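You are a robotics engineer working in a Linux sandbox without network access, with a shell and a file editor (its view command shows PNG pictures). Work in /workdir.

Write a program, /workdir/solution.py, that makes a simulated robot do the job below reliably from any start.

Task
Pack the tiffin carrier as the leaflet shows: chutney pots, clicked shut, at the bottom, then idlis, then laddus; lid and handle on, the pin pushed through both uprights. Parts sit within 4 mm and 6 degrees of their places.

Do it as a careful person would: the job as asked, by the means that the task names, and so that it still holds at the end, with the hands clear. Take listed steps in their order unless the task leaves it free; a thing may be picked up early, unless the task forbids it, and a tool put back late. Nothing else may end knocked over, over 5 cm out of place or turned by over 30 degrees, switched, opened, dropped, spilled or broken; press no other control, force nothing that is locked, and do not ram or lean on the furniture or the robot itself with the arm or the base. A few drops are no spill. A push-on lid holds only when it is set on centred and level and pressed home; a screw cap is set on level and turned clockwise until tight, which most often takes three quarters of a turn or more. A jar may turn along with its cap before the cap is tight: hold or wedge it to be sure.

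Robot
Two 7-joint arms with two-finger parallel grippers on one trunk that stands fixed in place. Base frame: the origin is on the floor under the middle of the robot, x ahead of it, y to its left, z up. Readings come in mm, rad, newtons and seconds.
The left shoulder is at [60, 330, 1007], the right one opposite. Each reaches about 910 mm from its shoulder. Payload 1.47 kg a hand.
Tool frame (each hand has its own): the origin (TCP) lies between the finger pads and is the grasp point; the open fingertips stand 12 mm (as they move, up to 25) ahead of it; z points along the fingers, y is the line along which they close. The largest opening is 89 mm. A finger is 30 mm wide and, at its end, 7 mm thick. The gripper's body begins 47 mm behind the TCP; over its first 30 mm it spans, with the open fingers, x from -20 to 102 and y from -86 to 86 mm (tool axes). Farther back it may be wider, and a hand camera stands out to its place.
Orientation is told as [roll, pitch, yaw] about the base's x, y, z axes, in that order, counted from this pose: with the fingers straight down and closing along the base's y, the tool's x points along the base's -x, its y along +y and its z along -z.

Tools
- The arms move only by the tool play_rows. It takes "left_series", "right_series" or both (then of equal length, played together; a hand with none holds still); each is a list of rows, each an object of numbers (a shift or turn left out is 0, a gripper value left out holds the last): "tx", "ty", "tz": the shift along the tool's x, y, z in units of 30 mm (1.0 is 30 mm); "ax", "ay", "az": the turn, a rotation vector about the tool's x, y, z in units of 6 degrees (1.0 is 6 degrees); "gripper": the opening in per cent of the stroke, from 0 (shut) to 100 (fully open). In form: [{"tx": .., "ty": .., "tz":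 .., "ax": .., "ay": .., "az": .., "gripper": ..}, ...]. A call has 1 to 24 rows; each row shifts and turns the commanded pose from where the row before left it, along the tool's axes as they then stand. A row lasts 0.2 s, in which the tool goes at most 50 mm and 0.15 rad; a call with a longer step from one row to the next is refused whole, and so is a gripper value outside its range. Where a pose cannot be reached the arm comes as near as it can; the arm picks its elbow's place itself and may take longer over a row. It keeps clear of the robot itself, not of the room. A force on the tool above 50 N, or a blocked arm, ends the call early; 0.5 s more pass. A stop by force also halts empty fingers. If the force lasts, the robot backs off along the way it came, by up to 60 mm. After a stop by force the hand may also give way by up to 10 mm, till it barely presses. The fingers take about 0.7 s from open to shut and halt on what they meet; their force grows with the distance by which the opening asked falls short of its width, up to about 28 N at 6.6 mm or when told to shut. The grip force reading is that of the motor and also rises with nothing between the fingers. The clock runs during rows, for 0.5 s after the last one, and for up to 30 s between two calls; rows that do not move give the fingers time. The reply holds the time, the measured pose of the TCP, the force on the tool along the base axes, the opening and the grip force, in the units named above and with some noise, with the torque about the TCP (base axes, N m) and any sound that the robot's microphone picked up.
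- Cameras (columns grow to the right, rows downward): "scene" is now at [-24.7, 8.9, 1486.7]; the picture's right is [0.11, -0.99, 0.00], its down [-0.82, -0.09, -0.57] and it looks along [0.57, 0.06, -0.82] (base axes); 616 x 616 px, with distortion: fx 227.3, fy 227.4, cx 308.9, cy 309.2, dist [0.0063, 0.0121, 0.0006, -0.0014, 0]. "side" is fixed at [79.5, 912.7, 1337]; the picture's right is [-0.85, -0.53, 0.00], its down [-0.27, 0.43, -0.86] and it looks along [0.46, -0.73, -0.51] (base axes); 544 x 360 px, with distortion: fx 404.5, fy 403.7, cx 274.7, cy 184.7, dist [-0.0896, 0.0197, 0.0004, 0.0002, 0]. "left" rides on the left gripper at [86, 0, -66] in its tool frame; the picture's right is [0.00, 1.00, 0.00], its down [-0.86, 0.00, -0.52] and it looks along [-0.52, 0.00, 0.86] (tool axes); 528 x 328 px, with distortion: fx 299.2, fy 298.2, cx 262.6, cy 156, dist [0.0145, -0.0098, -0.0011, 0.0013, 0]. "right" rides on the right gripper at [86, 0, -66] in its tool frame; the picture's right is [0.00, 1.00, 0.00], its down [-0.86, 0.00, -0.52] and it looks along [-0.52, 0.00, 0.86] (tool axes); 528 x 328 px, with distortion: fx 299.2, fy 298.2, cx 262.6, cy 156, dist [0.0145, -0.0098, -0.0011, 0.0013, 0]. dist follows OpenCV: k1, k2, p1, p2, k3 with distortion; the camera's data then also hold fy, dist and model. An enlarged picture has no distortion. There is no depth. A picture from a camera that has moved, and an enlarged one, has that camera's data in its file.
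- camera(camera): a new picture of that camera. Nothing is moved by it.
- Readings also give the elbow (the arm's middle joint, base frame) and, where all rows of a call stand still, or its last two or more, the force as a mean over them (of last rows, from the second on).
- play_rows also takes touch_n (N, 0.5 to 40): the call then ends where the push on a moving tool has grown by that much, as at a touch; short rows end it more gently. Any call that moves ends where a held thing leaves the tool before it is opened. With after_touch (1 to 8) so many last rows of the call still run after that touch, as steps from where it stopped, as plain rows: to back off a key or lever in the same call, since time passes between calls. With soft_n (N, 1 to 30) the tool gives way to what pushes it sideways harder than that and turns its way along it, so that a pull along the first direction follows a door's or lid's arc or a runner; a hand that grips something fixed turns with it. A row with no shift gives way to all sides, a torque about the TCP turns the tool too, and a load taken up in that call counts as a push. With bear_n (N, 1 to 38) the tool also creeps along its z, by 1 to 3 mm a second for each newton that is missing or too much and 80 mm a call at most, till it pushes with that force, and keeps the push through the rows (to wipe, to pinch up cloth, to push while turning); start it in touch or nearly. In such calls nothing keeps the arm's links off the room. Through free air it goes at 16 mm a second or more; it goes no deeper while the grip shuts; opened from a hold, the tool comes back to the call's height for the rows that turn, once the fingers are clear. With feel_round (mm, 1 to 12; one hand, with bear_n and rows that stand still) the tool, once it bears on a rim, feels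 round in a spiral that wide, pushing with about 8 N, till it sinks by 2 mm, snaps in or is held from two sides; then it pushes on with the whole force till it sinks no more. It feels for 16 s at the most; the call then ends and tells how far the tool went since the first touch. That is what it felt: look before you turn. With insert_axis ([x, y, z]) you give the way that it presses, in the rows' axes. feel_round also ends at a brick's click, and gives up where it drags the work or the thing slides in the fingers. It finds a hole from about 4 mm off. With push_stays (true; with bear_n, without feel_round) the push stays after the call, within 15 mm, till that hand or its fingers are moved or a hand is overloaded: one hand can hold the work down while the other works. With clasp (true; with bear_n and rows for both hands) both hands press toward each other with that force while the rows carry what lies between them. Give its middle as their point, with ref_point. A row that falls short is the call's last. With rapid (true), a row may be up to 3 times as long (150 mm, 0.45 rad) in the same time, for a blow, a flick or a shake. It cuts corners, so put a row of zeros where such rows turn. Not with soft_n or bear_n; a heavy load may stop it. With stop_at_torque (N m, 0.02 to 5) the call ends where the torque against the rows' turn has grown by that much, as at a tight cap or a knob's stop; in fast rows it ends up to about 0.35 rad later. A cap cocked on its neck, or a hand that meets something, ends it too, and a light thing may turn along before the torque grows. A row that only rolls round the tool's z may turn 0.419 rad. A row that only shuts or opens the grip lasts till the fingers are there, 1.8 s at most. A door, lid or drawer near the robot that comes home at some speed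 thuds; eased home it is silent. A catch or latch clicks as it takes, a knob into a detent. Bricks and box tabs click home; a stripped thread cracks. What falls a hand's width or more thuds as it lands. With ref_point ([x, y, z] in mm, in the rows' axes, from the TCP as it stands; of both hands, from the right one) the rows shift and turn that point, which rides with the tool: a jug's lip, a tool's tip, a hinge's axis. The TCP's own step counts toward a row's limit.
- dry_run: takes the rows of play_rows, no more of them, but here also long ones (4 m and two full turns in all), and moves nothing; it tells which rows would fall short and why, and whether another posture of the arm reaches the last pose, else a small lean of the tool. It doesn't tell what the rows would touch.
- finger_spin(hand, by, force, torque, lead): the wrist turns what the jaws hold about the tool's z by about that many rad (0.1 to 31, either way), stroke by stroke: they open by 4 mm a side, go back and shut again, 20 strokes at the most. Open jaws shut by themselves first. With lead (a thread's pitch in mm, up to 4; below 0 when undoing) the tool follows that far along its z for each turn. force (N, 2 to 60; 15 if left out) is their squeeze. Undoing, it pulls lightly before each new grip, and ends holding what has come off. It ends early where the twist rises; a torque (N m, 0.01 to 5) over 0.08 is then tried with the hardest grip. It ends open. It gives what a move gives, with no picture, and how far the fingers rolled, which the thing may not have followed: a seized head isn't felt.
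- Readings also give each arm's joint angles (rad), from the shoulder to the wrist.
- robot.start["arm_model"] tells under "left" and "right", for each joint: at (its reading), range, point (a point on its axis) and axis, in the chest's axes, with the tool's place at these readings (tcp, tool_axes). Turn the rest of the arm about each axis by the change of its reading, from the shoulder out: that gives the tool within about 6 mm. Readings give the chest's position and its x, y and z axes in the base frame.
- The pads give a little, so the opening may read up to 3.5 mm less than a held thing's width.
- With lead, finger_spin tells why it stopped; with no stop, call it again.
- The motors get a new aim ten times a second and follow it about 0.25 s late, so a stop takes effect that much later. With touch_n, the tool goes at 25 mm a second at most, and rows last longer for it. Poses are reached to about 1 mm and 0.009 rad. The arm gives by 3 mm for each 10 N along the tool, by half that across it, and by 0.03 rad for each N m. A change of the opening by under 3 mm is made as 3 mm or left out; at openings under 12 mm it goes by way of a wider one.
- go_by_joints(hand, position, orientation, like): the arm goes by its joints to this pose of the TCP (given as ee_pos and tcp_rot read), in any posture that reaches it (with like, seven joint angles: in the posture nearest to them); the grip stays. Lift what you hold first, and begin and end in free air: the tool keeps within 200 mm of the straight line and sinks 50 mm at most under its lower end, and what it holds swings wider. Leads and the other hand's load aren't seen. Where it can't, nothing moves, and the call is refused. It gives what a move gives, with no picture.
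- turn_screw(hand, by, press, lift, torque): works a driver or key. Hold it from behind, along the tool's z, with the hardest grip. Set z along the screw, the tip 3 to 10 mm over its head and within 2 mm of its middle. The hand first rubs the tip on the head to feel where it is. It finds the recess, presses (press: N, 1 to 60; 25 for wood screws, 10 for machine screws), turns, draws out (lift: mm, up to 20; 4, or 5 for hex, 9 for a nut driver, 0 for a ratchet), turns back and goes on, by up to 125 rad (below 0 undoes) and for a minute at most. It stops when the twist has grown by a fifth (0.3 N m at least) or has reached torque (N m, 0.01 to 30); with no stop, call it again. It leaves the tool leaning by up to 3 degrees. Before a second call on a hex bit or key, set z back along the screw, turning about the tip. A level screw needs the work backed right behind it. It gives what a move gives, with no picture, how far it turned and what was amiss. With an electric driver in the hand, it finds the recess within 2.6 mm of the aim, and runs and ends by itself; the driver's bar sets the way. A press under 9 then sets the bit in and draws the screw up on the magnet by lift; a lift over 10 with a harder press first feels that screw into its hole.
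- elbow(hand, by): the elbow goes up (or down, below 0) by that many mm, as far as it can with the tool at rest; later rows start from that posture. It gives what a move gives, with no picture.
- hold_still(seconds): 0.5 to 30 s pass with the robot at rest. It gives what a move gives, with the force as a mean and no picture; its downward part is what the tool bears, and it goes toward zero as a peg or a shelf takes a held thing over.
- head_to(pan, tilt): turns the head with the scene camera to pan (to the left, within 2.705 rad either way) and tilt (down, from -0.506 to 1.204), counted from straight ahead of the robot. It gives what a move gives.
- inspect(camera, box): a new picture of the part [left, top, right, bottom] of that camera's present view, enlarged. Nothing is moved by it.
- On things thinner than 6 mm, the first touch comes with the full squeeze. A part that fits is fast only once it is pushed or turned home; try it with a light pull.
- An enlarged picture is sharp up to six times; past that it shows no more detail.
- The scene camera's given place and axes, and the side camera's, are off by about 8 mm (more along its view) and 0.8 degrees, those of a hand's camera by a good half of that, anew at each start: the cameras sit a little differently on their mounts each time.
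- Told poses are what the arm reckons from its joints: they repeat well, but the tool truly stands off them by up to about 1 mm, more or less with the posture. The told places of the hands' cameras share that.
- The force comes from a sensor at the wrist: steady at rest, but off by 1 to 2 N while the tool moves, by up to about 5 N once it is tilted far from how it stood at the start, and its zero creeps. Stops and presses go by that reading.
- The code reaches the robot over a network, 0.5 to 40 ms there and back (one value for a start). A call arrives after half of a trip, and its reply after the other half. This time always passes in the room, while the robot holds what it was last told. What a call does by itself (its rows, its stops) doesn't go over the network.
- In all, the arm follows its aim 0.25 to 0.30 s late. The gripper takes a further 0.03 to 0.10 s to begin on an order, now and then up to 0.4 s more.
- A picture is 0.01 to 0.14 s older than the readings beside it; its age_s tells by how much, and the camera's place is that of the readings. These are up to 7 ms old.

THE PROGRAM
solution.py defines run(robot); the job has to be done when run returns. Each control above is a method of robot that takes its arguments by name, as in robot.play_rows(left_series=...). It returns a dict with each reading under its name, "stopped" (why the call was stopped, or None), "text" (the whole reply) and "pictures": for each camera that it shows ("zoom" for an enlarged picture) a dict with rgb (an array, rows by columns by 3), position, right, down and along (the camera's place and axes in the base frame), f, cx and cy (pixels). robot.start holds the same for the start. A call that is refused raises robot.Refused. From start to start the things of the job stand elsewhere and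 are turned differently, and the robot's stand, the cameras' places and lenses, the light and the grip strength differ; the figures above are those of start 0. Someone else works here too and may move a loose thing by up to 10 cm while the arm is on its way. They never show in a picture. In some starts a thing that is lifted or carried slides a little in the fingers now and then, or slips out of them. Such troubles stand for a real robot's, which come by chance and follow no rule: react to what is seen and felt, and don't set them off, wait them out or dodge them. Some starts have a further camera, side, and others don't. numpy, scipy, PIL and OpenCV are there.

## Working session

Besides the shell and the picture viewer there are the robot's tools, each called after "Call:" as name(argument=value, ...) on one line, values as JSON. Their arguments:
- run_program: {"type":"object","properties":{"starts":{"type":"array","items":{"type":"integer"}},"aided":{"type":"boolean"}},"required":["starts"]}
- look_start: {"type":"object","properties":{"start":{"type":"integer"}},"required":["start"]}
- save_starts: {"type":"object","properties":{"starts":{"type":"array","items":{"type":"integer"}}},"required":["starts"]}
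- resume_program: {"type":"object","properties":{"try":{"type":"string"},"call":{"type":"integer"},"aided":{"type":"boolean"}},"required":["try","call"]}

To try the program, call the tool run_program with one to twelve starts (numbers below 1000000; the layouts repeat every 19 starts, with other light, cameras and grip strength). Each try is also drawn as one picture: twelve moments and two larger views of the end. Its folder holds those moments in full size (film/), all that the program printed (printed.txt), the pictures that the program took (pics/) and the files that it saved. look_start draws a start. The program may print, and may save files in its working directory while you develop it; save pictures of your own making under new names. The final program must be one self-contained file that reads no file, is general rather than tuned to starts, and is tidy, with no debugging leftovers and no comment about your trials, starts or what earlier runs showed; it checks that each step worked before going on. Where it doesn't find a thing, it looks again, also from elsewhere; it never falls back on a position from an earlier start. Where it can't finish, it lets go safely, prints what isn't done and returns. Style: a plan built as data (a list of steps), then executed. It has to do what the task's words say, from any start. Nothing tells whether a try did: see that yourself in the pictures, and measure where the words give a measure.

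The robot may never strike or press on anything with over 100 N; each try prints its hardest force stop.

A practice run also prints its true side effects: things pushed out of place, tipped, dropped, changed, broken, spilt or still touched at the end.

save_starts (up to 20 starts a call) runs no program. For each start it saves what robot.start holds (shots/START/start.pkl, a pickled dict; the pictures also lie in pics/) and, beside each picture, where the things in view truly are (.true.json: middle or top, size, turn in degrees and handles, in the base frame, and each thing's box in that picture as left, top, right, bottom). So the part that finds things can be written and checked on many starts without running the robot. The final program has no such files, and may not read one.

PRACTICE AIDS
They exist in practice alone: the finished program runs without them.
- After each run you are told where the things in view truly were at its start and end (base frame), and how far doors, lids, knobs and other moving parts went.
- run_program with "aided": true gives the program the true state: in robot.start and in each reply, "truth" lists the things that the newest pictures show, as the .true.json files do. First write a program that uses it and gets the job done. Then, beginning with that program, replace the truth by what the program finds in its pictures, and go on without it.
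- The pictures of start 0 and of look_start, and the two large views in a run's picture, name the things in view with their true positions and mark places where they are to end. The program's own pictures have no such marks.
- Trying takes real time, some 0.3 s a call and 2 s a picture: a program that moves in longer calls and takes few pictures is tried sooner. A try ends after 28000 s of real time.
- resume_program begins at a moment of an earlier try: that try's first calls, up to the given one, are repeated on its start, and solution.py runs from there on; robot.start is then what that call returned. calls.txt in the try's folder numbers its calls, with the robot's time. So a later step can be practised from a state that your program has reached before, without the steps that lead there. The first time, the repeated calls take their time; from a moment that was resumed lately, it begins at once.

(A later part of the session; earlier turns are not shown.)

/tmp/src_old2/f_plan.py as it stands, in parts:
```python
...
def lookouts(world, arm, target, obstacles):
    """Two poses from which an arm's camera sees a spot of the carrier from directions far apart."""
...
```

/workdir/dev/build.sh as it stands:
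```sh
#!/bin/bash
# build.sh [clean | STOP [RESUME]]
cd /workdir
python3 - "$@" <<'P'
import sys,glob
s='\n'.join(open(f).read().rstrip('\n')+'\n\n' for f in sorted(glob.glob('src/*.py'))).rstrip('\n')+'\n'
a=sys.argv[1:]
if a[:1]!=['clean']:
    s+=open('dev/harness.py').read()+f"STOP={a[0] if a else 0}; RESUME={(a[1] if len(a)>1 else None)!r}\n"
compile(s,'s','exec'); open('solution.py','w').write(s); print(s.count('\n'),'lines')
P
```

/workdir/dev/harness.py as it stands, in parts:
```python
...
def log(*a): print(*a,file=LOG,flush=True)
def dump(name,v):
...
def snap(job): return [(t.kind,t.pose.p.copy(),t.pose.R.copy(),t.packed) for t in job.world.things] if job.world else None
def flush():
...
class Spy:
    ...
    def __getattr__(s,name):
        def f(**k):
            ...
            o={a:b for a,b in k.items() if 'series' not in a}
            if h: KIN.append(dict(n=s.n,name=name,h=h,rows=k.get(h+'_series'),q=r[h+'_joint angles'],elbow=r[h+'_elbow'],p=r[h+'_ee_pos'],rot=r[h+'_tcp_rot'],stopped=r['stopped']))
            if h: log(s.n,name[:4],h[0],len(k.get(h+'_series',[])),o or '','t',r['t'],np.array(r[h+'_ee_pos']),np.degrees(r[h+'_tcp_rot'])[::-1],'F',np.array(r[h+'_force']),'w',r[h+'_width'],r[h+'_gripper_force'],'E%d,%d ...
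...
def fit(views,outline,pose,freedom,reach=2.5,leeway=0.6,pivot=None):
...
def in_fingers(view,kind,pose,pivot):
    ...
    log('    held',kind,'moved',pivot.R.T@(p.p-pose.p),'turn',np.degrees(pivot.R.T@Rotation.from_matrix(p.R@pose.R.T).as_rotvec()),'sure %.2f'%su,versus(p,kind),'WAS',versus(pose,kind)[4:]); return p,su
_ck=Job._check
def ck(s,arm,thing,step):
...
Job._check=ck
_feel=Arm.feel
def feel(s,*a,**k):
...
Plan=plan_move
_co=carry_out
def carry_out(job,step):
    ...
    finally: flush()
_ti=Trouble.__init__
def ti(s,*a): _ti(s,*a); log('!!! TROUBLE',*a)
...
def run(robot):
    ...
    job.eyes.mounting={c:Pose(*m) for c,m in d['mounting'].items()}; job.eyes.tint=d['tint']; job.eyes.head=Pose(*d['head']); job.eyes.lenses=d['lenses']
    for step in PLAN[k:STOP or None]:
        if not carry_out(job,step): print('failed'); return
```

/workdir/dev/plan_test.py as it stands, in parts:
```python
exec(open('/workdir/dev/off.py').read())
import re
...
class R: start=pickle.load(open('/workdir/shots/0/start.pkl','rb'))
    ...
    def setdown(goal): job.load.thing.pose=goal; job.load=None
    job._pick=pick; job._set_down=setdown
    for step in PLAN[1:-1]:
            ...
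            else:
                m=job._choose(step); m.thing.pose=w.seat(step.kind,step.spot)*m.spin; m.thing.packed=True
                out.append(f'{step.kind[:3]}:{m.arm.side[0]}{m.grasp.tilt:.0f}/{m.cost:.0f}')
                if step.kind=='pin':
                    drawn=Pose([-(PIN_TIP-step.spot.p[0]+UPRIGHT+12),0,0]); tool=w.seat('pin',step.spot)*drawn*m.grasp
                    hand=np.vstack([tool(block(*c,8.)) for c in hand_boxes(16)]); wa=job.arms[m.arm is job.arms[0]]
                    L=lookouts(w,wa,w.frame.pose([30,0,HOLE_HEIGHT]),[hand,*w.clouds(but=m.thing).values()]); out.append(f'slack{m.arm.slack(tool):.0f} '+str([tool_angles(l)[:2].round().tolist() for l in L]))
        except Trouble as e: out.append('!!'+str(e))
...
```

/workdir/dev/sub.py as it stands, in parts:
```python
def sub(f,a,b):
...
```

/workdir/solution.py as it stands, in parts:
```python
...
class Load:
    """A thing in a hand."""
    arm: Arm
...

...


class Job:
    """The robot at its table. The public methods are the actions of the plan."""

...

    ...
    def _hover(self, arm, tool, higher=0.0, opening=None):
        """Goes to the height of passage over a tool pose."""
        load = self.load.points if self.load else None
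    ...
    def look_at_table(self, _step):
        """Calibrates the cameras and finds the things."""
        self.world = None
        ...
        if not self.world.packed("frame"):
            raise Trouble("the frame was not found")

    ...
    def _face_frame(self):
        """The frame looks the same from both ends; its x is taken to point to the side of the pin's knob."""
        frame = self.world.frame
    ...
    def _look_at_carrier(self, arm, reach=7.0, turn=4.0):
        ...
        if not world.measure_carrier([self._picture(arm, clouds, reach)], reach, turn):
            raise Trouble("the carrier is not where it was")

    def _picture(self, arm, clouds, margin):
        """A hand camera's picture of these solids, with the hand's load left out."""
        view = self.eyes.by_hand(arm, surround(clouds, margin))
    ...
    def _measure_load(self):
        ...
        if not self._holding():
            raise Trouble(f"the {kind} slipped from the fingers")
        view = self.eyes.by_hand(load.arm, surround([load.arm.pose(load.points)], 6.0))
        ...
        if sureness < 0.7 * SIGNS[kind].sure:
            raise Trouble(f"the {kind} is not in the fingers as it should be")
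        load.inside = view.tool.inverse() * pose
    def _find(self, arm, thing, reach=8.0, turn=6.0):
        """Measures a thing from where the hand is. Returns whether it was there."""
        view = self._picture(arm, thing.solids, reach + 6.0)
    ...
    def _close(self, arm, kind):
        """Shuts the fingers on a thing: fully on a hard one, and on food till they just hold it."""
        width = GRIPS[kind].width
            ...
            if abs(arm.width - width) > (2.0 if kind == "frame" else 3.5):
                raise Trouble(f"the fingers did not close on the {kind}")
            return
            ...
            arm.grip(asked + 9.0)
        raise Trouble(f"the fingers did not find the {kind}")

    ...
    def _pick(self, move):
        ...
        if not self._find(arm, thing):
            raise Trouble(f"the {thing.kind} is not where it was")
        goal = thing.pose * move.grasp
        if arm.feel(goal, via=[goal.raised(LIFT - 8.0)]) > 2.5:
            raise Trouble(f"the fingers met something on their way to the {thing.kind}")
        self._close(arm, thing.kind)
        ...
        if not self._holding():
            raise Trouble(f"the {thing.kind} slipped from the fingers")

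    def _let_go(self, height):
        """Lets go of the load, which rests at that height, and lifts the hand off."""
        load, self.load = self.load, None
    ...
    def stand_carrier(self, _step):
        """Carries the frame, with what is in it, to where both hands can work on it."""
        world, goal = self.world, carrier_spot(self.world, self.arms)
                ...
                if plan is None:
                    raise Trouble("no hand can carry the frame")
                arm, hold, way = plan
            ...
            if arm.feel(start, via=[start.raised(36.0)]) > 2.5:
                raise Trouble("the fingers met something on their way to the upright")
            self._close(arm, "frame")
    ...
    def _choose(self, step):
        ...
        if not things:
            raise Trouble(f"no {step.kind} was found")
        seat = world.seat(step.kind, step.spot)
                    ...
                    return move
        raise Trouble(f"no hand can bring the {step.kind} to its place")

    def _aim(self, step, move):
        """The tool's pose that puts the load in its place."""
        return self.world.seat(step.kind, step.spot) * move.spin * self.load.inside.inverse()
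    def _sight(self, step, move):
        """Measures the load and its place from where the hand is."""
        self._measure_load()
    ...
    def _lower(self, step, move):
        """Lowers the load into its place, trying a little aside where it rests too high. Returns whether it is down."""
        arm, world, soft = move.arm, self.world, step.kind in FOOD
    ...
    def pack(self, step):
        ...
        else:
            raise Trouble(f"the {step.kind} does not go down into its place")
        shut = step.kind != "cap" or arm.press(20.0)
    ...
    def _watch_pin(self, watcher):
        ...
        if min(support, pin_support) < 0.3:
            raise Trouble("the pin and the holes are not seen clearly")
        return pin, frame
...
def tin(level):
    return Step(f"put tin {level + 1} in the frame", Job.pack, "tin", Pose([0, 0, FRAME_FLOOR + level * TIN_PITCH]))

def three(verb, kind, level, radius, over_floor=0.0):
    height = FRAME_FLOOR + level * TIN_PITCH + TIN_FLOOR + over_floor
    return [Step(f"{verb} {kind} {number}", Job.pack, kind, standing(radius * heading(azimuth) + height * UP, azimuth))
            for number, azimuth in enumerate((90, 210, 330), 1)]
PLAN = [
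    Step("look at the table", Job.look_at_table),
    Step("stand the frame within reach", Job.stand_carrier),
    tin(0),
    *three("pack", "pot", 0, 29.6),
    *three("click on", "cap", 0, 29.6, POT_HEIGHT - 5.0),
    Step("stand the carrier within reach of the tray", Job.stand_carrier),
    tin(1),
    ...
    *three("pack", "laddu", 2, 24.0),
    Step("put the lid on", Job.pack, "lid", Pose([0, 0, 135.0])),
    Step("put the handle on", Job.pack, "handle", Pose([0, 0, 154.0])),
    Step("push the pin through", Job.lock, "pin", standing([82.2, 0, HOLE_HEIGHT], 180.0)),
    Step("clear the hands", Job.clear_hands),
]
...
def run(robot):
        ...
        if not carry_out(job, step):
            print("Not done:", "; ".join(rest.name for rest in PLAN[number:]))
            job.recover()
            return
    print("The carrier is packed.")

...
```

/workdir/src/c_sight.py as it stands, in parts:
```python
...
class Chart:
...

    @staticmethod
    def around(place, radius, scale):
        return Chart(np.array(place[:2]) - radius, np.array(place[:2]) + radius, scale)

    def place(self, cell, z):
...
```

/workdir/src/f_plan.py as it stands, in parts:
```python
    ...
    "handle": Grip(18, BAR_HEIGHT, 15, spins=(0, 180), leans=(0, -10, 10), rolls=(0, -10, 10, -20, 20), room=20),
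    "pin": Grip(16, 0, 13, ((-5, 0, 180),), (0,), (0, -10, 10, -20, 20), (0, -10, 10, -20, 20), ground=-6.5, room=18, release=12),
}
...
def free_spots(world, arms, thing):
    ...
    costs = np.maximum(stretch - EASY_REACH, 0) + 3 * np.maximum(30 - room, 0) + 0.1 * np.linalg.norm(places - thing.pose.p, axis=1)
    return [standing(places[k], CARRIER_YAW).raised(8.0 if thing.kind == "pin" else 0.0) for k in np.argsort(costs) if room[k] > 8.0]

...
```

View /tmp/a.png

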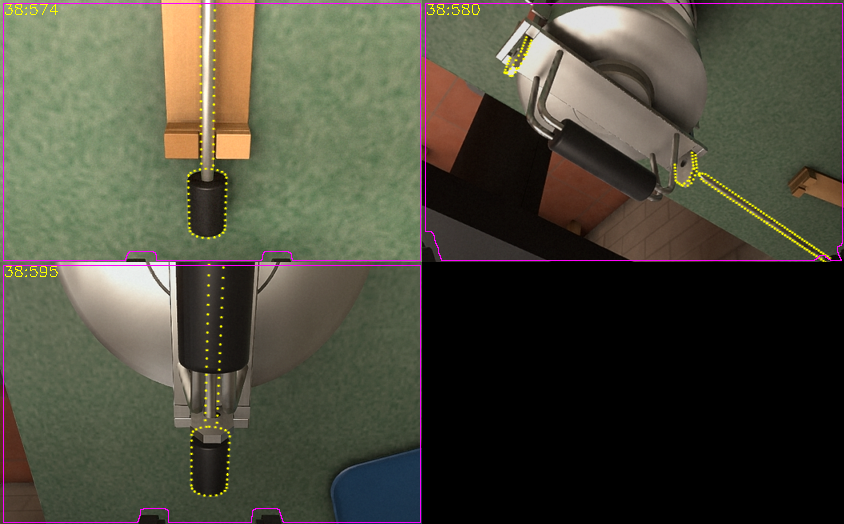

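```bash
cd /workdir; python3 - <<'E'
exec(open('/workdir/dev/sub.py').read())
F='f_plan.py'
sub(F,'ground=-6.5, room=18','ground=-14, room=18')
sub(F,'raised(8.0 if thing.kind == "pin" else 0.0)','raised(14.0 * (thing.kind == "pin"))')
E
cat > src/g_job.py <<'E'
# ---------------------------------------------------------------- the job

ATTEMPTS = 7
CROSS = np.array([[0, 0, 0], [1, 0, 0], [-1, 0, 0], [0, 1, 0], [0, -1, 0]])
NUDGES = {"cap": 1.2 * CROSS, "tin": 1.6 * CROSS, "lid": 1.6 * CROSS, "handle": 1.4 * CROSS}    # tries round the aim
PIN_STANDOFF = 12.0                            # of its tip from the first upright, while it is lined up
CARRIER_TOP = block([-85, -60, 130], [150, 60, 190], 60)


@dataclass
class Load:
    """A thing in a hand."""
    arm: Arm
    thing: Thing
    inside: Pose                               # the thing in the tool frame

    @property
    def points(self):
        return self.inside(np.vstack(SOLIDS[self.thing.kind])[::5])


class Job:
    """The robot at its table. The public methods are the actions of the plan."""

    def __init__(self, robot):
        readings = dict(robot.start)
        self.arms = [Arm(robot, readings, side) for side in ("left", "right")]
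        self.eyes, self.world, self.load = Eyes(robot), None, None
        self.tries = collections.Counter()     # how often each step has been begun
        self.placed = {}                       # for each step, the thing that was let go at its place
        self.done = set()

    # ---- moving about

    def _load_of(self, arm):
        return self.load.points if self.load and self.load.arm is arm else None

    def _fly(self, arm, goal, opening=None):
        """Goes up, across over everything, and down to a pose."""
        world = self.world
        here, there = (arm.within_reach(max(pose, cruising(world, pose, self._load_of(arm)), key=lambda p: p.p[2]))
                       for pose in (arm.aim, goal))
        arm.roam(here)
        aside = off_wall(world, arm, there)
        arm.roam(off_wall(world, arm, here), aside, opening=opening)
        arm.tuck(-80.0 if aside is there else -15.0)
        arm.roam(there, goal)

    def _park(self, arm):
        home = np.array([380.0, np.sign(arm.shoulder[1]) * 340.0, 1200.0])
        if np.linalg.norm(arm.pose.p - home) < 30.0:
            return
        if self.world is None and abs(arm.aim.p[1]) > 450.0:
            arm.swing_up(home[2] + 60.0)       # the hand may hang over the wall beside the table, or behind it
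        goal = tool_pose(home, 120.0 if arm.twist(arm.pose) < 0 else 240.0)
        if self.world:
            self._fly(arm, goal)
        else:
            arm.go(goal)
            arm.tuck()

    def _travel(self, arm, goal, opening=None):
        """Goes to a pose, with the other arm out of the way."""
        for other in self.arms:
            if other is not arm:
                self._park(other)
        if apart(arm.aim.p, goal.p) < 12.0 and arm.aim.angle_to(goal) < 8.0:
            arm.go(goal, opening=opening)
        else:
            self._fly(arm, goal, opening)

    def _hover(self, arm, tool, higher=0.0, opening=None):
        """Goes to the height of passage over a tool pose."""
        self._travel(arm, arm.within_reach(cruising(self.world, tool, self._load_of(arm)).raised(higher)), opening)

    def clear_hands(self, _step=None):
        for arm in self.arms[::-1]:
            self._park(arm)

    # ---- looking

    def look_at_table(self, step):
        """Calibrates the cameras and finds the things."""
        self.world = None
        self.eyes.mounting.clear()
        self.clear_hands()
        tiles = [self.eyes.by_head(strip) for strip in TABLE_STRIPS]
        self.eyes.learn_tint("scene", tiles)
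        front = table_top(tiles, TABLE_HEIGHT)[:, 0].min()
        middle = np.array([np.clip(front + 170.0, 430.0, 530.0) + 25.0 * ((self.tries[step] - 1) % 3), 60.0, TABLE_HEIGHT])
        views, heights = [], []
        for arm in self.arms:
            seen, height = self.eyes.calibrate(arm, middle + [0, np.sign(arm.shoulder[1]) * 235.0, 0])
            views, heights = views + seen[::2], heights + [height]
            self._park(arm)
        middle[2] = np.mean(heights)
        self.eyes.mounting["scene"] = calibrate_head(tiles, views, middle)
        self.world = World(table_top(tiles, middle[2]))
        self.world.take_in(tiles)
        self._look_around(*SIGNS)
        if not self.world.packed("frame"):
            raise Trouble("the frame was not found")

    def _look_around(self, *kinds):
        """Looks for missing things with the hand cameras, all over the table."""
        world = self.world
        front, right = world.top[:, :2].min(0)
        for x, y in ((330, 120), (330, 450), (130, 450), (130, 120), (130, -100), (130, right + 220), (330, right + 220), (330, -100)):
            if any(world.missing[kind] for kind in kinds):
                for arm, pose in vantages(world, [self.arms[int(y < 0)]], [front + x, y, world.z], 380.0, leans=(20, 0))[:1]:
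                    self._travel(arm, pose, STROKE)
                    world.take_in([self.eyes.by_hand(arm)])

    def _survey(self):
        """Finds the carrier and all loose things anew, from the head."""
        self.clear_hands()
        world, tiles = self.world, [self.eyes.by_head(strip) for strip in TABLE_STRIPS]
        frame = world.packed("frame")
        world.things = world.loose("leaflet") + (world.packed() if world.packed("tin") else [])
        if world.packed() and not world.measure_carrier(tiles, 9.0):
            world.measure_carrier(tiles, 110.0, 45.0)
        world.take_in(tiles)
        if not world.packed():
            world.things += frame
        self._face_frame()

    def _face_frame(self):
        """The frame looks the same from both ends; its x is taken to point to the side of the pin's knob."""
        frame = self.world.frame
        if not self.world.packed("pot") and abs(wrap(frame.pose.yaw - CARRIER_YAW)) > 90.0:
            frame.pose = frame.pose * standing([0, 0, 0], 180.0)

    def _picture(self, arm, clouds, margin):
        """A hand camera's picture of these solids, with the hand's load left out."""
        view = self.eyes.by_hand(arm, surround(clouds, margin))
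        if self._load_of(arm) is not None:
            view.hide([(view.tool * self.load.inside)(cloud) for cloud in SOLIDS[self.load.thing.kind]], 1.5)
        return view

    def _look_at_carrier(self, arm, reach=7.0, turn=4.0):
        """Measures the carrier from where the hand is. Returns the picture."""
        world = self.world
        clouds = [world.tier.pose(circle(TIN_OUTER, TIN_HEIGHT if world.tier.kind == "tin" else 4.0, 1.0))]
        if arm.pose.p[2] > world.skyline:
            clouds.append(world.frame.pose(block([-64, -8, 170], [64, 8, 180])))
        view = self._picture(arm, clouds, reach)
        if not world.measure_carrier([view], reach, turn):
            raise Trouble("the carrier is not where it was")
        return view

    def _overlook(self, step):
        """Measures the carrier from above, from another side at each try of the step. Returns the picture."""
        choice = vantages(self.world, self.arms, self.world.frame.pose.p + 120.0 * UP, 260.0)
        arm, pose = choice[2 * (self.tries[step] - 1) % max(len(choice), 1)]
        self._travel(arm, pose, STROKE)
        return self._look_at_carrier(arm)

    def _find(self, arm, thing, reach=8.0, turn=6.0):
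        """Measures a thing from where the hand is. Returns whether it was there."""
        return self.world.find(self._picture(arm, thing.solids, reach + 6.0), thing, reach, turn)

    def _measure_load(self):
        """Checks that the load is still held, and looks how a hard one sits in the fingers."""
        load = self.load
        kind, grip = load.thing.kind, GRIPS[load.thing.kind]
        if not self._holding():
            raise Trouble(f"the {kind} slipped from the fingers")
        if kind in FOOD:
            return
        view = self.eyes.by_hand(load.arm, surround([load.arm.pose(load.points)], 6.0))
        pivot = standing(view.tool([0, 0, tip_ahead(grip.width) - grip.tips]), tool_angles(view.tool)[0])
        pose, sureness = in_fingers(view, kind, view.tool * load.inside, pivot)
        if sureness < 0.22:
            raise Trouble(f"the {kind} is not in the fingers as it should be")
        before, load.inside = load.inside, view.tool.inverse() * pose
        if kind in SMALL and (abs(load.inside.p[2] - before.p[2]) > 2.0 or load.inside.angle_to(before) > 3.0):
            raise Trouble(f"the {kind} slid in the fingers")

    # ---- taking and giving

    def _close(self, arm, kind):
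        """Shuts the fingers on a thing: fully on a hard one, and on food till they just hold it."""
        width = GRIPS[kind].width
        if kind not in FOOD:
            arm.grip(0.0, wait=1)
            if abs(arm.width - width) > (2.0 if kind == "frame" else 3.5):
                raise Trouble(f"the fingers did not close on the {kind}")
            return
        asked = width - 2.0
        for _ in range(8):
            arm.grip(asked, wait=3)
            squeeze = self._steady_squeeze(arm)
            if squeeze > 1.1:
                return
            asked -= 1.0 if squeeze < 0.4 else 0.6
            arm.grip(asked + 9.0)              # the fingers make no step as small as that
        raise Trouble(f"the fingers did not find the {kind}")

    @staticmethod
    def _steady_squeeze(arm):
        before = arm.squeeze
        for _ in range(4):
            arm.force()
            if abs(arm.squeeze - before) < 0.6:
                break
            before = arm.squeeze
        return arm.squeeze

    def _holding(self):
        arm, kind = self.load.arm, self.load.thing.kind
        return arm.squeeze > 0.5 and arm.width > GRIPS[kind].width - (9.0 if kind in FOOD else 4.0)

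    def _pick(self, move):
        arm, thing = move.arm, move.thing
        self._travel(arm, (thing.pose * move.grasp).raised(LIFT), move.opening)
        if not self._find(arm, thing):
            raise Trouble(f"the {thing.kind} is not where it was")
        goal = thing.pose * move.grasp
        if arm.feel(goal, via=[goal.raised(LIFT - 8.0)]) > 2.5:
            raise Trouble(f"the fingers met something on their way to the {thing.kind}")
        self._close(arm, thing.kind)
        inside = arm.pose.inverse() * thing.pose
        inside.p[1] = move.grasp.inverse().p[1]                  # the fingers have centred it
        self.load = Load(arm, thing, inside)
        arm.go(arm.aim.raised(LIFT), speed=120.0)
        if not self._holding():
            raise Trouble(f"the {thing.kind} slipped from the fingers")

    def _let_go(self, height):
        """Lets go of the load, which rests at that height, and lifts the hand off."""
        load, self.load = self.load, None
        pose = load.arm.pose * load.inside
        self.world.note(load.thing, standing([*pose.p[:2], height], pose.yaw))
        load.arm.grip(load.arm.width + GRIPS[load.thing.kind].release, wait=1)
        load.arm.go(load.arm.within_reach(load.arm.aim.raised(LIFT)), speed=120.0)

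    def _set_down(self, place):
        """Sets the load down at a place where it can stand."""
        arm, soft = self.load.arm, self.load.thing.kind in FOOD
        goal = place * self.load.inside.inverse()
        self._travel(arm, goal.raised(LIFT))
        arm.feel(goal, 2.5 if soft else 4.0, beyond=0.0 if soft else 3.0)
        self._let_go(place.p[2])

    def empty_hands(self):
        """Lifts the hands out of where they are, and puts back what they hold."""
        for arm in self.arms:
            arm.aim = arm.pose
            if self.world and self.world.packed() and arm.aim.p[2] < self.world.skyline + 20.0:
                if self._load_of(arm) is None and arm.squeeze > 0.5:
                    arm.grip(arm.width + 6.0, wait=1)
                arm.follow(arm.route(arm.within_reach(arm.aim.raised(30.0)), speed=80.0))
        if self.load and self._holding():
            self._set_down(self.load.thing.pose)
        self.load = None

    def recover(self):
        """Gets ready for another try."""
        self.empty_hands()
        if self.world and self.world.packed():
            self._survey()

    # ---- standing the carrier

    def stand_carrier(self, _step):
        """Carries the frame, with what is in it, to where both hands can work on it."""
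        world, goal = self.world, carrier_spot(self.world, self.arms)
        if apart(goal.p, world.frame.pose.p) > 1.0 or abs(wrap(goal.yaw - world.frame.pose.yaw, 180)) > 8.0:
            for looked in (False, True):
                plan = plan_carry(world, self.arms, goal)
                if plan is None:
                    raise Trouble("no hand can carry the frame")
                arm, hold, way = plan
                self._hover(arm, way[0] * hold, 0.0 if looked else 30.0, GRIPS["frame"].room)
                self._look_at_carrier(arm)
            start = world.frame.pose * hold
            if arm.feel(start, via=[start.raised(36.0)]) > 2.5:
                raise Trouble("the fingers met something on their way to the upright")
            self._close(arm, "frame")
            try:
                arm.drive(arm.route(start.raised(6.0), speed=20.0) + [(pose * hold).raised(6.0) for pose in way[1:]])
            finally:
                arm.feel(arm.aim.raised(start.p[2] - arm.aim.p[2] - 1.0), beyond=6.0)
                arm.grip(GRIPS["frame"].room, wait=1)
                moved = arm.pose * hold.inverse()
                world.move_carrier(world.frame, standing([*moved.p[:2], world.z], moved.yaw))
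            self._hover(arm, arm.aim, 30.0)
            self._look_at_carrier(arm, 9.0, 8.0)
        self._face_frame()

    # ---- packing

    def _choose(self, step, arms):
        """The easiest way for one of these arms to do a step; a thing that is out of reach is fetched first."""
        world, seat = self.world, self.world.seat(step)
        if step not in self.placed and not world.loose(step.kind):
            self._look_around(step.kind)
        things = [self.placed[step]] if step in self.placed else world.loose(step.kind)
        if not things:
            raise Trouble(f"no {step.kind} was found")
        things.sort(key=lambda thing: apart(thing.pose.p, seat.p))
        for thing in things:
            if move := plan_move(world, arms, thing, seat):
                return move
        for place in free_spots(world, self.arms, things[0])[:12:3] if step not in self.placed else ():
            fetch = plan_move(world, self.arms, things[0], place)
            if fetch and plan_move(world, arms, Thing(step.kind, place * fetch.spin), seat):
                self._pick(fetch)
                self._set_down(place * fetch.spin)
                if move := plan_move(world, arms, things[0], seat):
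                    return move
        if not world.packed("lid"):
            self.stand_carrier(step)
        raise Trouble(f"no hand can bring the {step.kind} to its place")

    def _aim(self, step, move):
        """The tool's pose that puts the load in its place."""
        seat = self.world.seat(step)
        if step.kind == "cap" and not (pot := self.world.pot_at(seat)).shut:
            seat = Pose([*self.world.room_for_cap(pot), seat.p[2]], seat.R)
        return seat * move.spin * self.load.inside.inverse()

    def _sight(self, step, move):
        """Measures the load and its place from where the hand is."""
        arm, world = move.arm, self.world
        self._measure_load()
        self._look_at_carrier(arm)
        if step.kind == "cap" and arm.pose.p[2] < world.skyline and not (pot := world.pot_at(world.seat(step))).shut:
            self._find(arm, pot, 3.0, 0.0)
        if clearance(self._aim(step, move), hand_boxes(round(arm.width)), np.vstack(world.frame.solids)) < -1.0:
            raise Trouble(f"the {step.kind} has turned in the fingers too far for the hand to pass the uprights")

    def _lower(self, step, move):
        """Lowers the load into its place, trying a little aside where it rests too high. Returns whether it is down."""
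        arm, seat, via = move.arm, self._aim(step, move), []
        if step.kind in SMALL:
            inward, clear = self.world.inward(step.kind, self.world.seat(step)), SOLIDS[step.kind][0][:, 2].max() + 3.0
            arm.settle(seat.raised(LIFT - 5.0).shifted(inward))
            via = [seat.raised(clear + 4.0).shifted(inward), seat.raised(clear)]
        if step.kind in FOOD:                  # it may hang a little lower in the light grip
            return arm.feel(seat.raised(0.5), 2.5, via=via) < 6.5
        for nudge in NUDGES.get(step.kind, CROSS[:1]):
            goal = seat.shifted(turned(tool_angles(seat)[0]) @ nudge)
            if not via:
                arm.settle(goal.raised(arm.aim.p[2] - goal.p[2]))
            short, via = arm.feel(goal, beyond=6.0, via=via), []
            if short < 3.0 or (step.kind in SMALL and short > 9.0):
                return short < 3.0
            arm.go(arm.aim.raised(6.0), speed=60.0)
        return False

    def _snap_shut(self, arm, cap):
        """Presses a cap that lies on its pot home with the shut fingers. Returns whether it clicked."""
        yaw, lean, _ = tool_angles(arm.aim)
        tool = tool_pose(cap.pose([0, 0, CAP_HEIGHT]), yaw, lean) * Pose([np.clip(2.0 * lean, -10, 10), 0, -tip_ahead(0.0)])
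        self._travel(arm, tool.raised(LIFT), 0.0)
        snapped = -5.0 < arm.feel(tool, beyond=6.0) < 3.5 and arm.press(28.0)
        arm.go(arm.aim.raised(LIFT), speed=120.0)
        return snapped

    def _release(self, step):
        """Lets go of the load at the step's place."""
        self.placed[step], self.load.thing.packed = self.load.thing, True
        self._let_go(self.world.seat(step).p[2])

    def _bring(self, step):
        """Takes a thing to the step's place; a cap is clicked shut there."""
        world, move = self.world, self._choose(step, self.arms)
        arm = move.arm
        if step.kind not in SMALL:
            self._hover(arm, world.seat(step) * move.spin * move.grasp, 25.0, 60.0)
            self._look_at_carrier(arm)
        self._pick(move)
        for _ in range(2):
            self._hover(arm, self._aim(step, move))
            self._sight(step, move)
            if step.kind in SMALL:
                self._travel(arm, self._aim(step, move).raised(LIFT))
                self._sight(step, move)
            if self._lower(step, move):
                break
        else:
            raise Trouble(f"the {step.kind} does not go down into its place")
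        if step.kind == "cap":
            pot = world.pot_at(world.seat(step))
            pot.shut = pot.shut or arm.press(20.0)
            self._release(step)
            pot.shut = pot.shut or self._snap_shut(arm, move.thing)
        else:
            self._release(step)

    def _near_seat(self, step):
        """Whether a step's thing is near enough to its place; later tries may use up more of the 4 mm."""
        off = apart(self.placed[step].pose.p, self.world.seat(step).p)
        return off < min(2.75 + 0.25 * self.tries[step], 3.9)

    def _in_place(self, step):
        """Looks whether the step's thing sits in its place. Its neighbours' steps are undone where they do not."""
        world, thing, view = self.world, self.placed[step], self._overlook(step)
        if step.kind not in SMALL:
            return (thing is world.tier or world.find(view, thing, 3.0, 2.0)) and self._near_seat(step)
        for other, neighbour in self.placed.items():
            if other is not step and neighbour in world.contents and world.find(view, neighbour) and not self._near_seat(other):
                self.done.discard(other)
        if not (world.find(view, thing) or world.find(view, thing, reach=None)):
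            world.things.remove(self.placed.pop(step))
            return False
        return self._near_seat(step) and (step.kind != "cap" or world.pot_at(world.seat(step)).shut)

    def pack(self, step):
        """Sees to it that a thing sits in its place in the carrier."""
        world = self.world
        if step.kind in SMALL and step not in self.placed and self.tries[step] > 1 and world.missing[step.kind]:
            self.placed[step] = Thing(step.kind, world.seat(step), packed=True)        # it may have fallen into the tin
            world.things.append(self.placed[step])
        if step in self.placed and self._in_place(step):
            return
        if step.kind in SMALL or step not in self.placed:
            self._bring(step)
            if self._in_place(step):
                return
        raise Trouble(f"the {step.kind} is not seen to sit in its place")

    # ---- the pin

    def _watch(self):
        """Pictures of the carrier's top from the head and from the left hand; the carrier is measured in them."""
        world, (watcher, holder) = self.world, self.arms
        hand = [holder.pose(block(*corners, 8.0)) for corners in hand_boxes(round(holder.width))]
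        choice = vantages(world, [watcher], world.frame.pose([30, 0, HOLE_HEIGHT]), 300.0, range(200, 261, 20), (0, 15))
        choice = [pose for _, pose in choice if clearance(pose, hand_boxes(STROKE), np.vstack(hand)) > 15.0]
        if not choice:
            raise Trouble("the left hand finds no place to watch the pin from")
        self._fly(watcher, choice[0], STROKE)
        top = world.frame.pose(CARRIER_TOP)
        views = [view.without(hand) for view in (self.eyes.by_hand(watcher, top), self.eyes.by_head(top))]
        return views if world.measure_carrier(views) else None

    def _line_up(self, step):
        """Measures the held pin against the uprights. Returns the tool's pose that puts it in its place."""
        world, load, views = self.world, self.load, self._watch()
        if views is None:
            raise Trouble("the carrier is not where it was")
        outline = functools.partial(upright_outline, above=HOLE_HEIGHT - 5.5)
        frame, support, _ = fit(views, outline, world.frame.pose, (2, 2, 2, 0, 0, 2))
        grasp, pin = load.arm.pose.p, load.arm.pose * load.inside
        pins = [Pose(grasp, pin.R @ turned(pitch=pitch) @ pin.R.T) * pin.shifted(-grasp) for pitch in np.arange(-12, 12.1, 0.75)]
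        pin = search(views[1], shaft_outline, pins, square(9.0, 1.5, [UP]))
        pin, pin_support, _ = fit(views, shaft_outline, pin, (3, 3, 3, 0, 3, 3))
        if min(support, pin_support) < 0.3:
            raise Trouble("the pin and the holes are not seen clearly")
        load.inside = load.arm.pose.inverse() * pin
        return frame * step.spot * load.inside.inverse()

    @staticmethod
    def _thread(arm, start, goal):
        """Pushes the pin gently from start to goal, slowly at the holes. Returns whether nothing stood in its way."""
        length, along, free = np.linalg.norm(goal.p - start.p), unit(goal.p - start.p), arm.force()
        holes = PIN_STANDOFF + np.array([0.0, 2 * UPRIGHT])
        depths = [depth for depth in np.arange(0, length, 1.5) if depth % 4.5 == 0 or np.abs(depth - holes).min() < 7.0]
        way = [start.shifted(depth * along) for depth in [*depths, length]]
        for _ in range(6):
            if not arm.follow([pose for pose in way if (pose.p - arm.pose.p) @ along > 0.5], touch_n=2.5):
                return True
            if (free - arm.force()) @ along > 2.0:
                break
        return False

    def _insert(self, step):
        """Takes the pin with the right hand and pushes it through, under the eye of the left."""
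        world, arm = self.world, self.arms[1]
        move = self._choose(step, [arm])
        self._hover(arm, world.seat(step) * move.spin * move.grasp, 25.0, 60.0)
        self._look_at_carrier(arm)
        self._pick(move)
        drawn = -(PIN_TIP - step.spot.p[0] + UPRIGHT + PIN_STANDOFF) * world.seat(step).R[:, 0]
        self._travel(arm, self._aim(step, move).shifted(drawn))
        for _ in range(3):
            for _ in range(3):
                start = (goal := self._line_up(step)).shifted(drawn @ drawn / (drawn @ world.seat(step).R[:, 0]) * world.seat(step).R[:, 0])
                far_off = np.linalg.norm(start.p - arm.pose.p) > 4.0 or start.angle_to(arm.pose) > 2.0
                arm.settle(start)
                if not far_off:
                    break
            through = False
            try:
                through = self._thread(arm, start, goal) and self._holding() and self._watch() is not None
            finally:
                if not through:
                    arm.go(start, speed=60.0)
            if through:
                return self._release(step)
        raise Trouble("the pin does not go through the uprights")

    def lock(self, step):
        """Sees to it that the pin is through both uprights."""
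        if step not in self.placed:
            self._insert(step)
        self._park(self.arms[1])
        views, pin = self._watch(), self.placed[step]
        if views is None:
            raise Trouble("the carrier is not where it was")
        seat, views = self.world.seat(step), [view.without(solids_of(self.world.packed("handle"))[1:2]) for view in views]
        pose = search(views[1], pin_outline, [seat], square(20.0, 1.5, [seat.R[:, 0]]))
        pin.pose, support, _ = fit(views, pin_outline, pose, (5, 1, 1, 0, 0, 1))
        if support < 0.3 or not self._near_seat(step) or pin.pose.angle_to(seat) > 3.0:
            raise Trouble("the pin is not seen to sit in its place")


# ---------------------------------------------------------------- the plan

@dataclass(frozen=True, eq=False)
class Step:
    name: str
    action: object
    kind: str = None
    spot: Pose = None                          # the thing's place in the frame


def tin(level):
    return Step(f"put tin {level + 1} in the frame", Job.pack, "tin", Pose([0, 0, FRAME_FLOOR + level * TIN_PITCH]))


def three(verb, kind, level, radius, over_floor=0.0):
    height = FRAME_FLOOR + level * TIN_PITCH + TIN_FLOOR + over_floor
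    return [Step(f"{verb} {kind} {number}", Job.pack, kind, standing(radius * heading(azimuth) + height * UP, azimuth))
            for number, azimuth in enumerate((90, 210, 330), 1)]


PLAN = [
    Step("look at the table", Job.look_at_table),
    Step("stand the frame within reach", Job.stand_carrier),
    tin(0),
    *three("pack", "pot", 0, 29.6),
    *three("click on", "cap", 0, 29.6, POT_HEIGHT - 5.0),
    Step("stand the carrier within reach of the tray", Job.stand_carrier),
    tin(1),
    *three("pack", "idli", 1, 29.3),
    tin(2),
    *three("pack", "laddu", 2, 24.0),
    Step("put the lid on", Job.pack, "lid", Pose([0, 0, 135.0])),
    Step("put the handle on", Job.pack, "handle", Pose([0, 0, 154.0])),
    Step("push the pin through", Job.lock, "pin", standing([82.2, 0, HOLE_HEIGHT], 180.0)),
    Step("clear the hands", Job.clear_hands),
]


def attempt(job, step, after_trouble):
    """Tries a step once. Returns whether it is done."""
    job.tries[step] += 1
    try:
        if after_trouble:
            job.recover()
        step.action(job, step)
    except FAULTS as fault:
        print(f"{step.name}: {fault}")
        return False
    job.done.add(step)
    return True


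def carry_out(job, plan):
    """Works on the first step that is not done, till none is left or one has failed too often. Returns those left."""
    well = True
    while (left := [step for step in plan if step not in job.done]) and job.tries[left[0]] < ATTEMPTS:
        well = attempt(job, left[0], after_trouble=not well)
    return left


def run(robot):
    job = Job(robot)
    left = carry_out(job, PLAN)
    if not left:
        print("The carrier is packed.")
        return
    for action in (job.empty_hands, job.clear_hands):
        with contextlib.suppress(*FAULTS):
            action()
    print("Not done:", "; ".join(step.name for step in left))
E
python3 - <<'E'
exec(open('/workdir/dev/sub.py').read())
G='g_job.py'
sub(G,'''        drawn = -(PIN_TIP - step.spot.p[0] + UPRIGHT + PIN_STANDOFF) * world.seat(step).R[:, 0]
        self._travel(arm, self._aim(step, move).shifted(drawn))
        for _ in range(3):
            for _ in range(3):
                start = (goal := self._line_up(step)).shifted(drawn @ drawn / (drawn @ world.seat(step).R[:, 0]) * world.seat(step).R[:, 0])
                far_off = np.linalg.norm(start.p - arm.pose.p) > 4.0 or start.angle_to(arm.pose) > 2.0
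                arm.settle(start)
                if not far_off:
                    break
            through = False
            try:
                through = self._thread(arm, start, goal) and self._holding() and self._watch() is not None
            finally:
                if not through:
                    arm.go(start, speed=60.0)
            if through:
                return self._release(step)
        raise Trouble("the pin does not go through the uprights")
''','''        drawn = Pose([step.spot.p[0] - PIN_TIP - UPRIGHT - PIN_STANDOFF, 0, 0])
        self._travel(arm, world.seat(step) * drawn * self.load.inside.inverse())
        for _ in range(5):
            seat = self._measure_pin() * step.spot
            start, goal = (pose * self.load.inside.inverse() for pose in (seat * drawn, seat))
            lined_up = np.linalg.norm(start.p - arm.pose.p) < 5.0 and start.angle_to(arm.pose) < 2.0
            arm.settle(start)
            if lined_up and self._thread(arm, start, goal):
                return self._release(step)
        raise Trouble("the pin does not go through the uprights")
''')
sub(G,'''    def _line_up(self, step):
        """Measures the held pin against the uprights. Returns the tool's pose that puts it in its place."""
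        world, load, views = self.world, self.load, self._watch()
        if views is None:
            raise Trouble("the carrier is not where it was")
''','''    def _measure_pin(self):
        """Measures how the pin sits in the fingers. Returns the frame's pose as the same pictures show it."""
        world, load, views = self.world, self.load, self._watch()
''')
sub(G,'''        return frame * step.spot * load.inside.inverse()
''','''        return frame
''')
sub(G,'''        return views if world.measure_carrier(views) else None
''','''        if not world.measure_carrier(views):
            raise Trouble("the carrier is not where it was")
        return views
''')
sub(G,'''    @staticmethod
    def _thread(arm, start, goal):
        """Pushes the pin gently from start to goal, slowly at the holes. Returns whether nothing stood in its way."""
''','''    def _thread(self, arm, start, goal):
        """Pushes the pin gently to its goal, or draws it back if it meets something. Returns whether it is through."""
''')
sub(G,'''        for _ in range(6):
            if not arm.follow([pose for pose in way if (pose.p - arm.pose.p) @ along > 0.5], touch_n=2.5):
                return True
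            if (free - arm.force()) @ along > 2.0:
                break
        return False
''','''        with contextlib.suppress(*FAULTS):
            for _ in range(6):
                if not arm.follow([pose for pose in way if (pose.p - arm.pose.p) @ along > 0.5], touch_n=2.5):
                    self._watch()
                    return True
                if (free - arm.force()) @ along > 2.0:
                    break
        arm.go(start, speed=60.0)
        return False
''')
sub(G,'''        views, pin = self._watch(), self.placed[step]
        if views is None:
            raise Trouble("the carrier is not where it was")
        seat, views = self.world.seat(step), [view.without(solids_of(self.world.packed("handle"))[1:2]) for view in views]
''','''        views = [view.without(solids_of(self.world.packed("handle"))[1:2]) for view in self._watch()]
        seat, pin = self.world.seat(step), self.placed[step]
''')
H='dev/harness.py'
s=open('/workdir/'+H).read()
i=s.index('_ck=Job._check'); j=s.index('_feel=Arm.feel')
s=s[:i]+'''_ck=Job._near_seat
def ck(s,step):
    r=_ck(s,step); thing=s.placed[step]
    T=s.eyes.robot.truth; w=s.world; seat=w.seat(step)
    msg=['  CHECK' if step is STATE['step'] else '  check',step.name,'seen',seat.inverse()(thing.pose.p)]
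    if T:
        T=T['things'] if isinstance(T,dict) else T; F=[t for t in T if 'frame' in t['name']]; q=thing.pose([74.5,0,0]) if step.kind=='pin' else thing.pose.p
        at=lambda t:np.array([*t['centre'][:2],t['foot_top_z'][0]]); t=min(T,key=lambda t:np.linalg.norm(at(t)-q))
        if F:
            f=standing(at(F[0]),w.frame.pose.yaw+wrap(F[0]['yaw']-w.frame.pose.yaw,180)); msg+=['TRUE',(f*step.spot).inverse()(at(t)),'yaw %.1f'%wrap(t['yaw']-f.yaw,180),'tilt',t['tilt']]
    log(*msg,'' if r else 'FAR'); return r
Job._near_seat=ck
'''+s[j:]
i=s.index('_co=carry_out'); j=s.index('_ti=Trouble')
s=s[:i]+'''_co=attempt
def attempt(job,step,after_trouble):
    STATE['job']=job; STATE['step']=step; r=job.eyes.robot; k=ALL.index(step); log('=====',k,step.name,'try',job.tries[step],'call',r.n,'t',r.t,'cpu',round(time.process_time()))
    if job.world and not job.tries[step]: pickle.dump(dict(things=snap(job),shut=[t.shut for t in job.world.things],placed={ALL.index(a):job.world.things.index(b) for a,b in job.placed.items()},top=job.world.top,mounting={k:(m.p,m.R) for k,m in job.eyes.mounting.items()},tint=job.eyes.tint,head=(job.eyes.head.p,job.eyes.head.R),lenses={k:{a:(np.zeros(np.shape(b),bool) if a=='rgb' else b) for a,b in l.items()} for k,l in job.eyes.lenses.items()},call=r.n,arms=[(a.shoulder,a.sense) for a in job.arms]),open('state%02d.pkl'%k,'wb'))
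    try: return _co(job,step,after_trouble)
    finally: flush()
ALL=list(PLAN); FAULTS=(Trouble,)
'''+s[j:]
i=s.index('    for step in PLAN[k:STOP')
s=s[:i]+'''    for t,b in zip(job.world.things,d.get('shut') or [t.kind=='pot' and k>8 for t in job.world.things]): t.shut=b
    job.placed={ALL[a]:job.world.things[b] for a,b in d.get('placed',{}).items()}; job.done=set(ALL[:k])
    print([s.name for s in carry_out(job,PLAN[:STOP or None])])
'''
s=s.replace("stopped=r['stopped']))","stopped=r['stopped']))",1)
open('/workdir/'+H,'w').write(s)
P='dev/plan_test.py'
sub(P,'m=job._choose(step); m.thing.pose=w.seat(step.kind,step.spot)*m.spin','m=job._choose(step,job.arms[1:] if step.kind=="pin" else job.arms); m.thing.pose=w.seat(step)*m.spin')
sub(P,"w.seat('pin',step.spot)*drawn","w.seat(step)*drawn")
sub(P,'''L=lookouts(w,wa,w.frame.pose([30,0,HOLE_HEIGHT]),[hand,*w.clouds(but=m.thing).values()]); out.append(f'slack{m.arm.slack(tool):.0f} '+str([tool_angles(l)[:2].round().tolist() for l in L]))''',
 '''L=[p for _,p in vantages(w,[wa],w.frame.pose([30,0,HOLE_HEIGHT]),300.,range(200,261,20),(0,15)) if clearance(p,hand_boxes(STROKE),hand)>15]; out.append(f'slack{m.arm.slack(tool):.0f} watch{len(L)} over{len(vantages(w,job.arms,w.frame.pose.p+120*UP,260.))}')''')
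sub(P,"job._pick=pick;","job.stand_carrier=lambda s:None; job._pick=pick;")
E
cat dev/off.py | head -20; dev/build.sh clean; time python3 dev/plan_test.py 2>&1 | cut -c1-330
```

```text
import sys,pickle,glob,json; sys.path.insert(0,'/workdir')
exec(''.join(open(f).read() for f in sorted(glob.glob('/workdir/src/*.py')))+open('/workdir/dev/dbg.py').read())
def load(f):
    d=pickle.load(open(f if f.endswith('.pkl') else f+'.pkl','rb')); R=d['tR']
    v=View(dict(rgb=d['rgb'],position=d['tC'],right=R[:,0],down=R[:,1],along=R[:,2],f=d['f'],cx=d['c'][0],cy=d['c'][1])); v.camera=Pose(d['C'],d['R'])
    if d['tool'] is not None: v.tool=Pose(*d['tool']); v.opening=d['opening']
    v.table=d.get('table')
    if d.get('clear') is not None: v.clear=d['clear']
    return v
def startview(i,c):
    p=pickle.load(open(f'/workdir/shots/{i}/start.pkl','rb'))['pictures'][c]
    K=np.array([[p['f'],0,p['cx']],[0,p['fy'],p['cy']],[0,0,1]]); K2=K.copy(); K2[1,1]=p['f']
    return View(dict(p,rgb=cv2.undistort(p['rgb'],K,p['dist'],None,K2)))
def draw(v,lines,k=2,gain=1.0,col=(0,255,255)):
    im=cv2.resize(np.clip(v.rgb[:,:,::-1]*gain,0,255).astype(np.uint8),None,fx=k,fy=k,interpolation=cv2.INTER_CUBIC)
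    for P in lines:
        for q in (v.pixels(np.atleast_2d(P))+.5)*k-.5:
            if abs(q).max()<1e4: cv2.circle(im,tuple(int(a) for a in (q*16).round()),10,col,-1,cv2.LINE_AA,4)
    return im
def sheet(ims,cols,out='/tmp/a.png'):
2128 lines
0 22s/2 [l 47mm 3 -> 593,41] tin:l0/3 pot:l0/3 pot:l8/8 pot:l8/9 cap:l12/18 cap:l12/11 cap:l12/13 [l 111mm 0 -> 503,106] tin:l0/3 idl:r4/11 idl:r12/9 idl:r12/12 tin:l0/1 lad:r0/4 lad:r8/6 lad:r8/7 lid:r0/1 han:r0/2 pin:r0/3 slack90 watch8 over26
1 32s/6 [l 78mm -85 -> 626,56] tin:l0/3 pot:l0/3 pot:l8/9 pot:l8/10 cap:l0/6 cap:l8/11 cap:l8/13 tin:l0/1 idl:r8/20 idl:r16/14 FETCHr idl:l12/8 tin:l10/5 lad:r8/7 lad:r16/8 lad:r0/13 lid:l0/2 han:r14/3 pin:r0/3 slack90 watch1 over17
2 24s/6 [l 104mm -67 -> 605,103] tin:l0/2 pot:l4/5 pot:l8/8 pot:l8/9 cap:l0/6 cap:l12/11 cap:l8/13 tin:l0/2 idl:l8/16 idl:r12/11 FETCHr idl:l12/9 tin:l0/1 lad:l0/6 lad:l12/7 lad:l22/10 lid:l0/1 han:r14/4 pin:r0/3 slack90 watch5 over20
3 18s/2 [l 0mm 88 -> 493,124] tin:l0/1 pot:l0/3 pot:l8/8 pot:l8/10 cap:l12/7 cap:l12/11 cap:l8/13 tin:l0/2 idl:r0/7 idl:r12/8 idl:r12/10 tin:l0/1 lad:r0/3 lad:r8/4 lad:r8/5 lid:l0/1 han:r0/2 pin:r14/5 slack87 watch8 over25
4 20s/3 [l 63mm -64 -> 648,-7] tin:l0/3 pot:r4/6 pot:r8/11 pot:l8/11 cap:l4/8 cap:r12/12 cap:l12/14 [r 103mm 0 -> 558,43] tin:l0/1 idl:r4/9 idl:r12/8 idl:r12/10 tin:l0/3 lad:r0/4 lad:r8/5 lad:r8/6 lid:r0/1 han:r0/2 pin:r0/3 slack90 watch5 over25
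5 18s/2 [l 45mm -18 -> 585,4] tin:l0/2 pot:l0/3 pot:l8/8 pot:l8/9 cap:l0/6 cap:r12/11 cap:l12/13 tin:l0/1 idl:r0/6 idl:r12/8 idl:r12/10 tin:l0/1 lad:r0/3 lad:r8/4 lad:r8/5 lid:r0/2 han:r0/2 pin:r0/3 slack90 watch2 over20
6 19s/2 tin:l0/1 pot:l0/3 pot:l8/8 pot:l8/9 cap:r0/6 cap:l12/11 cap:r8/13 tin:l0/2 idl:r0/8 idl:r12/7 idl:r12/8 tin:l0/1 lad:r0/3 lad:r12/4 lad:r8/5 lid:l0/1 han:r0/3 pin:r0/3 slack90 watch5 over25
7 18s/2 [l 86mm -50 -> 549,53] tin:l0/1 pot:l0/3 pot:l8/8 pot:l8/10 cap:l0/6 cap:r12/11 cap:l12/14 tin:l0/1 idl:r0/7 idl:r12/7 idl:r12/9 tin:l0/2 lad:r0/3 lad:r12/4 lad:r8/5 lid:l0/1 han:r0/2 pin:r0/3 slack90 watch7 over26
8 21s/4 [l 185mm -17 -> 548,138] tin:l0/2 pot:l22/14 pot:l12/10 pot:l8/10 cap:l0/6 cap:l12/11 cap:l12/13 [l 57mm 0 -> 508,98] tin:l0/1 idl:r12/17 idl:r16/14 idl:r12/11 tin:l0/4 lad:r8/6 lad:r12/6 lad:r8/6 lid:r0/2 han:r0/2 pin:r0/3 slack90 watch8 over26
11 19s/2 [l 148mm -2 -> 594,-16] tin:l0/3 pot:l4/5 pot:l8/8 pot:l8/9 cap:r0/6 cap:l8/11 cap:l12/13 tin:l0/3 idl:r4/8 idl:r12/8 idl:r12/11 tin:l0/1 lad:r0/4 lad:r8/5 lad:r8/6 lid:r0/1 han:r0/2 pin:r0/3 slack90 watch0 over20
13 19s/2 [l 71mm 35 -> 653,93] tin:l0/3 pot:l0/4 pot:l8/8 pot:l8/9 cap:l0/6 cap:l8/11 cap:l8/13 [l 176mm 0 -> 488,153] tin:l0/1 idl:r8/16 idl:r12/9 idl:r12/11 tin:l10/5 lad:r0/5 lad:r8/6 lad:r8/7 lid:l0/2 han:r10/3 pin:r0/3 slack90 watch8 over25
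15 19s/2 [r 36mm 87 -> 580,-7] tin:l0/2 pot:r0/3 pot:l8/8 pot:r8/9 cap:r0/6 cap:l12/11 cap:l8/13 tin:l0/2 idl:r0/6 idl:r12/7 idl:r12/9 tin:l0/1 lad:r0/3 lad:r8/4 lad:r8/5 lid:r0/2 han:r0/2 pin:r0/3 slack90 watch2 over21
16 20s/3 [l 83mm 83 -> 600,33] tin:l0/3 pot:l0/4 pot:l8/8 pot:l8/9 cap:l0/6 cap:r12/11 cap:l8/13 tin:l0/1 idl:r4/11 idl:r12/9 idl:r12/12 tin:l0/3 lad:r0/6 lad:r8/6 lad:r8/6 lid:l0/2 han:r10/3 pin:r0/3 slack90 watch2 over19
17 21s/3 [r 0mm 68 -> 586,37] tin:l0/2 pot:l0/3 pot:l8/8 pot:l8/9 cap:l0/7 cap:r12/11 cap:l12/13 tin:l0/1 idl:r0/6 idl:r12/7 idl:r12/10 tin:l0/2 lad:r0/3 lad:r8/4 lad:r8/5 lid:l0/1 han:r14/2 pin:r0/3 slack90 watch3 over21
real	4m50.019s
user	4m49.857s
sys	0m0.236s
```

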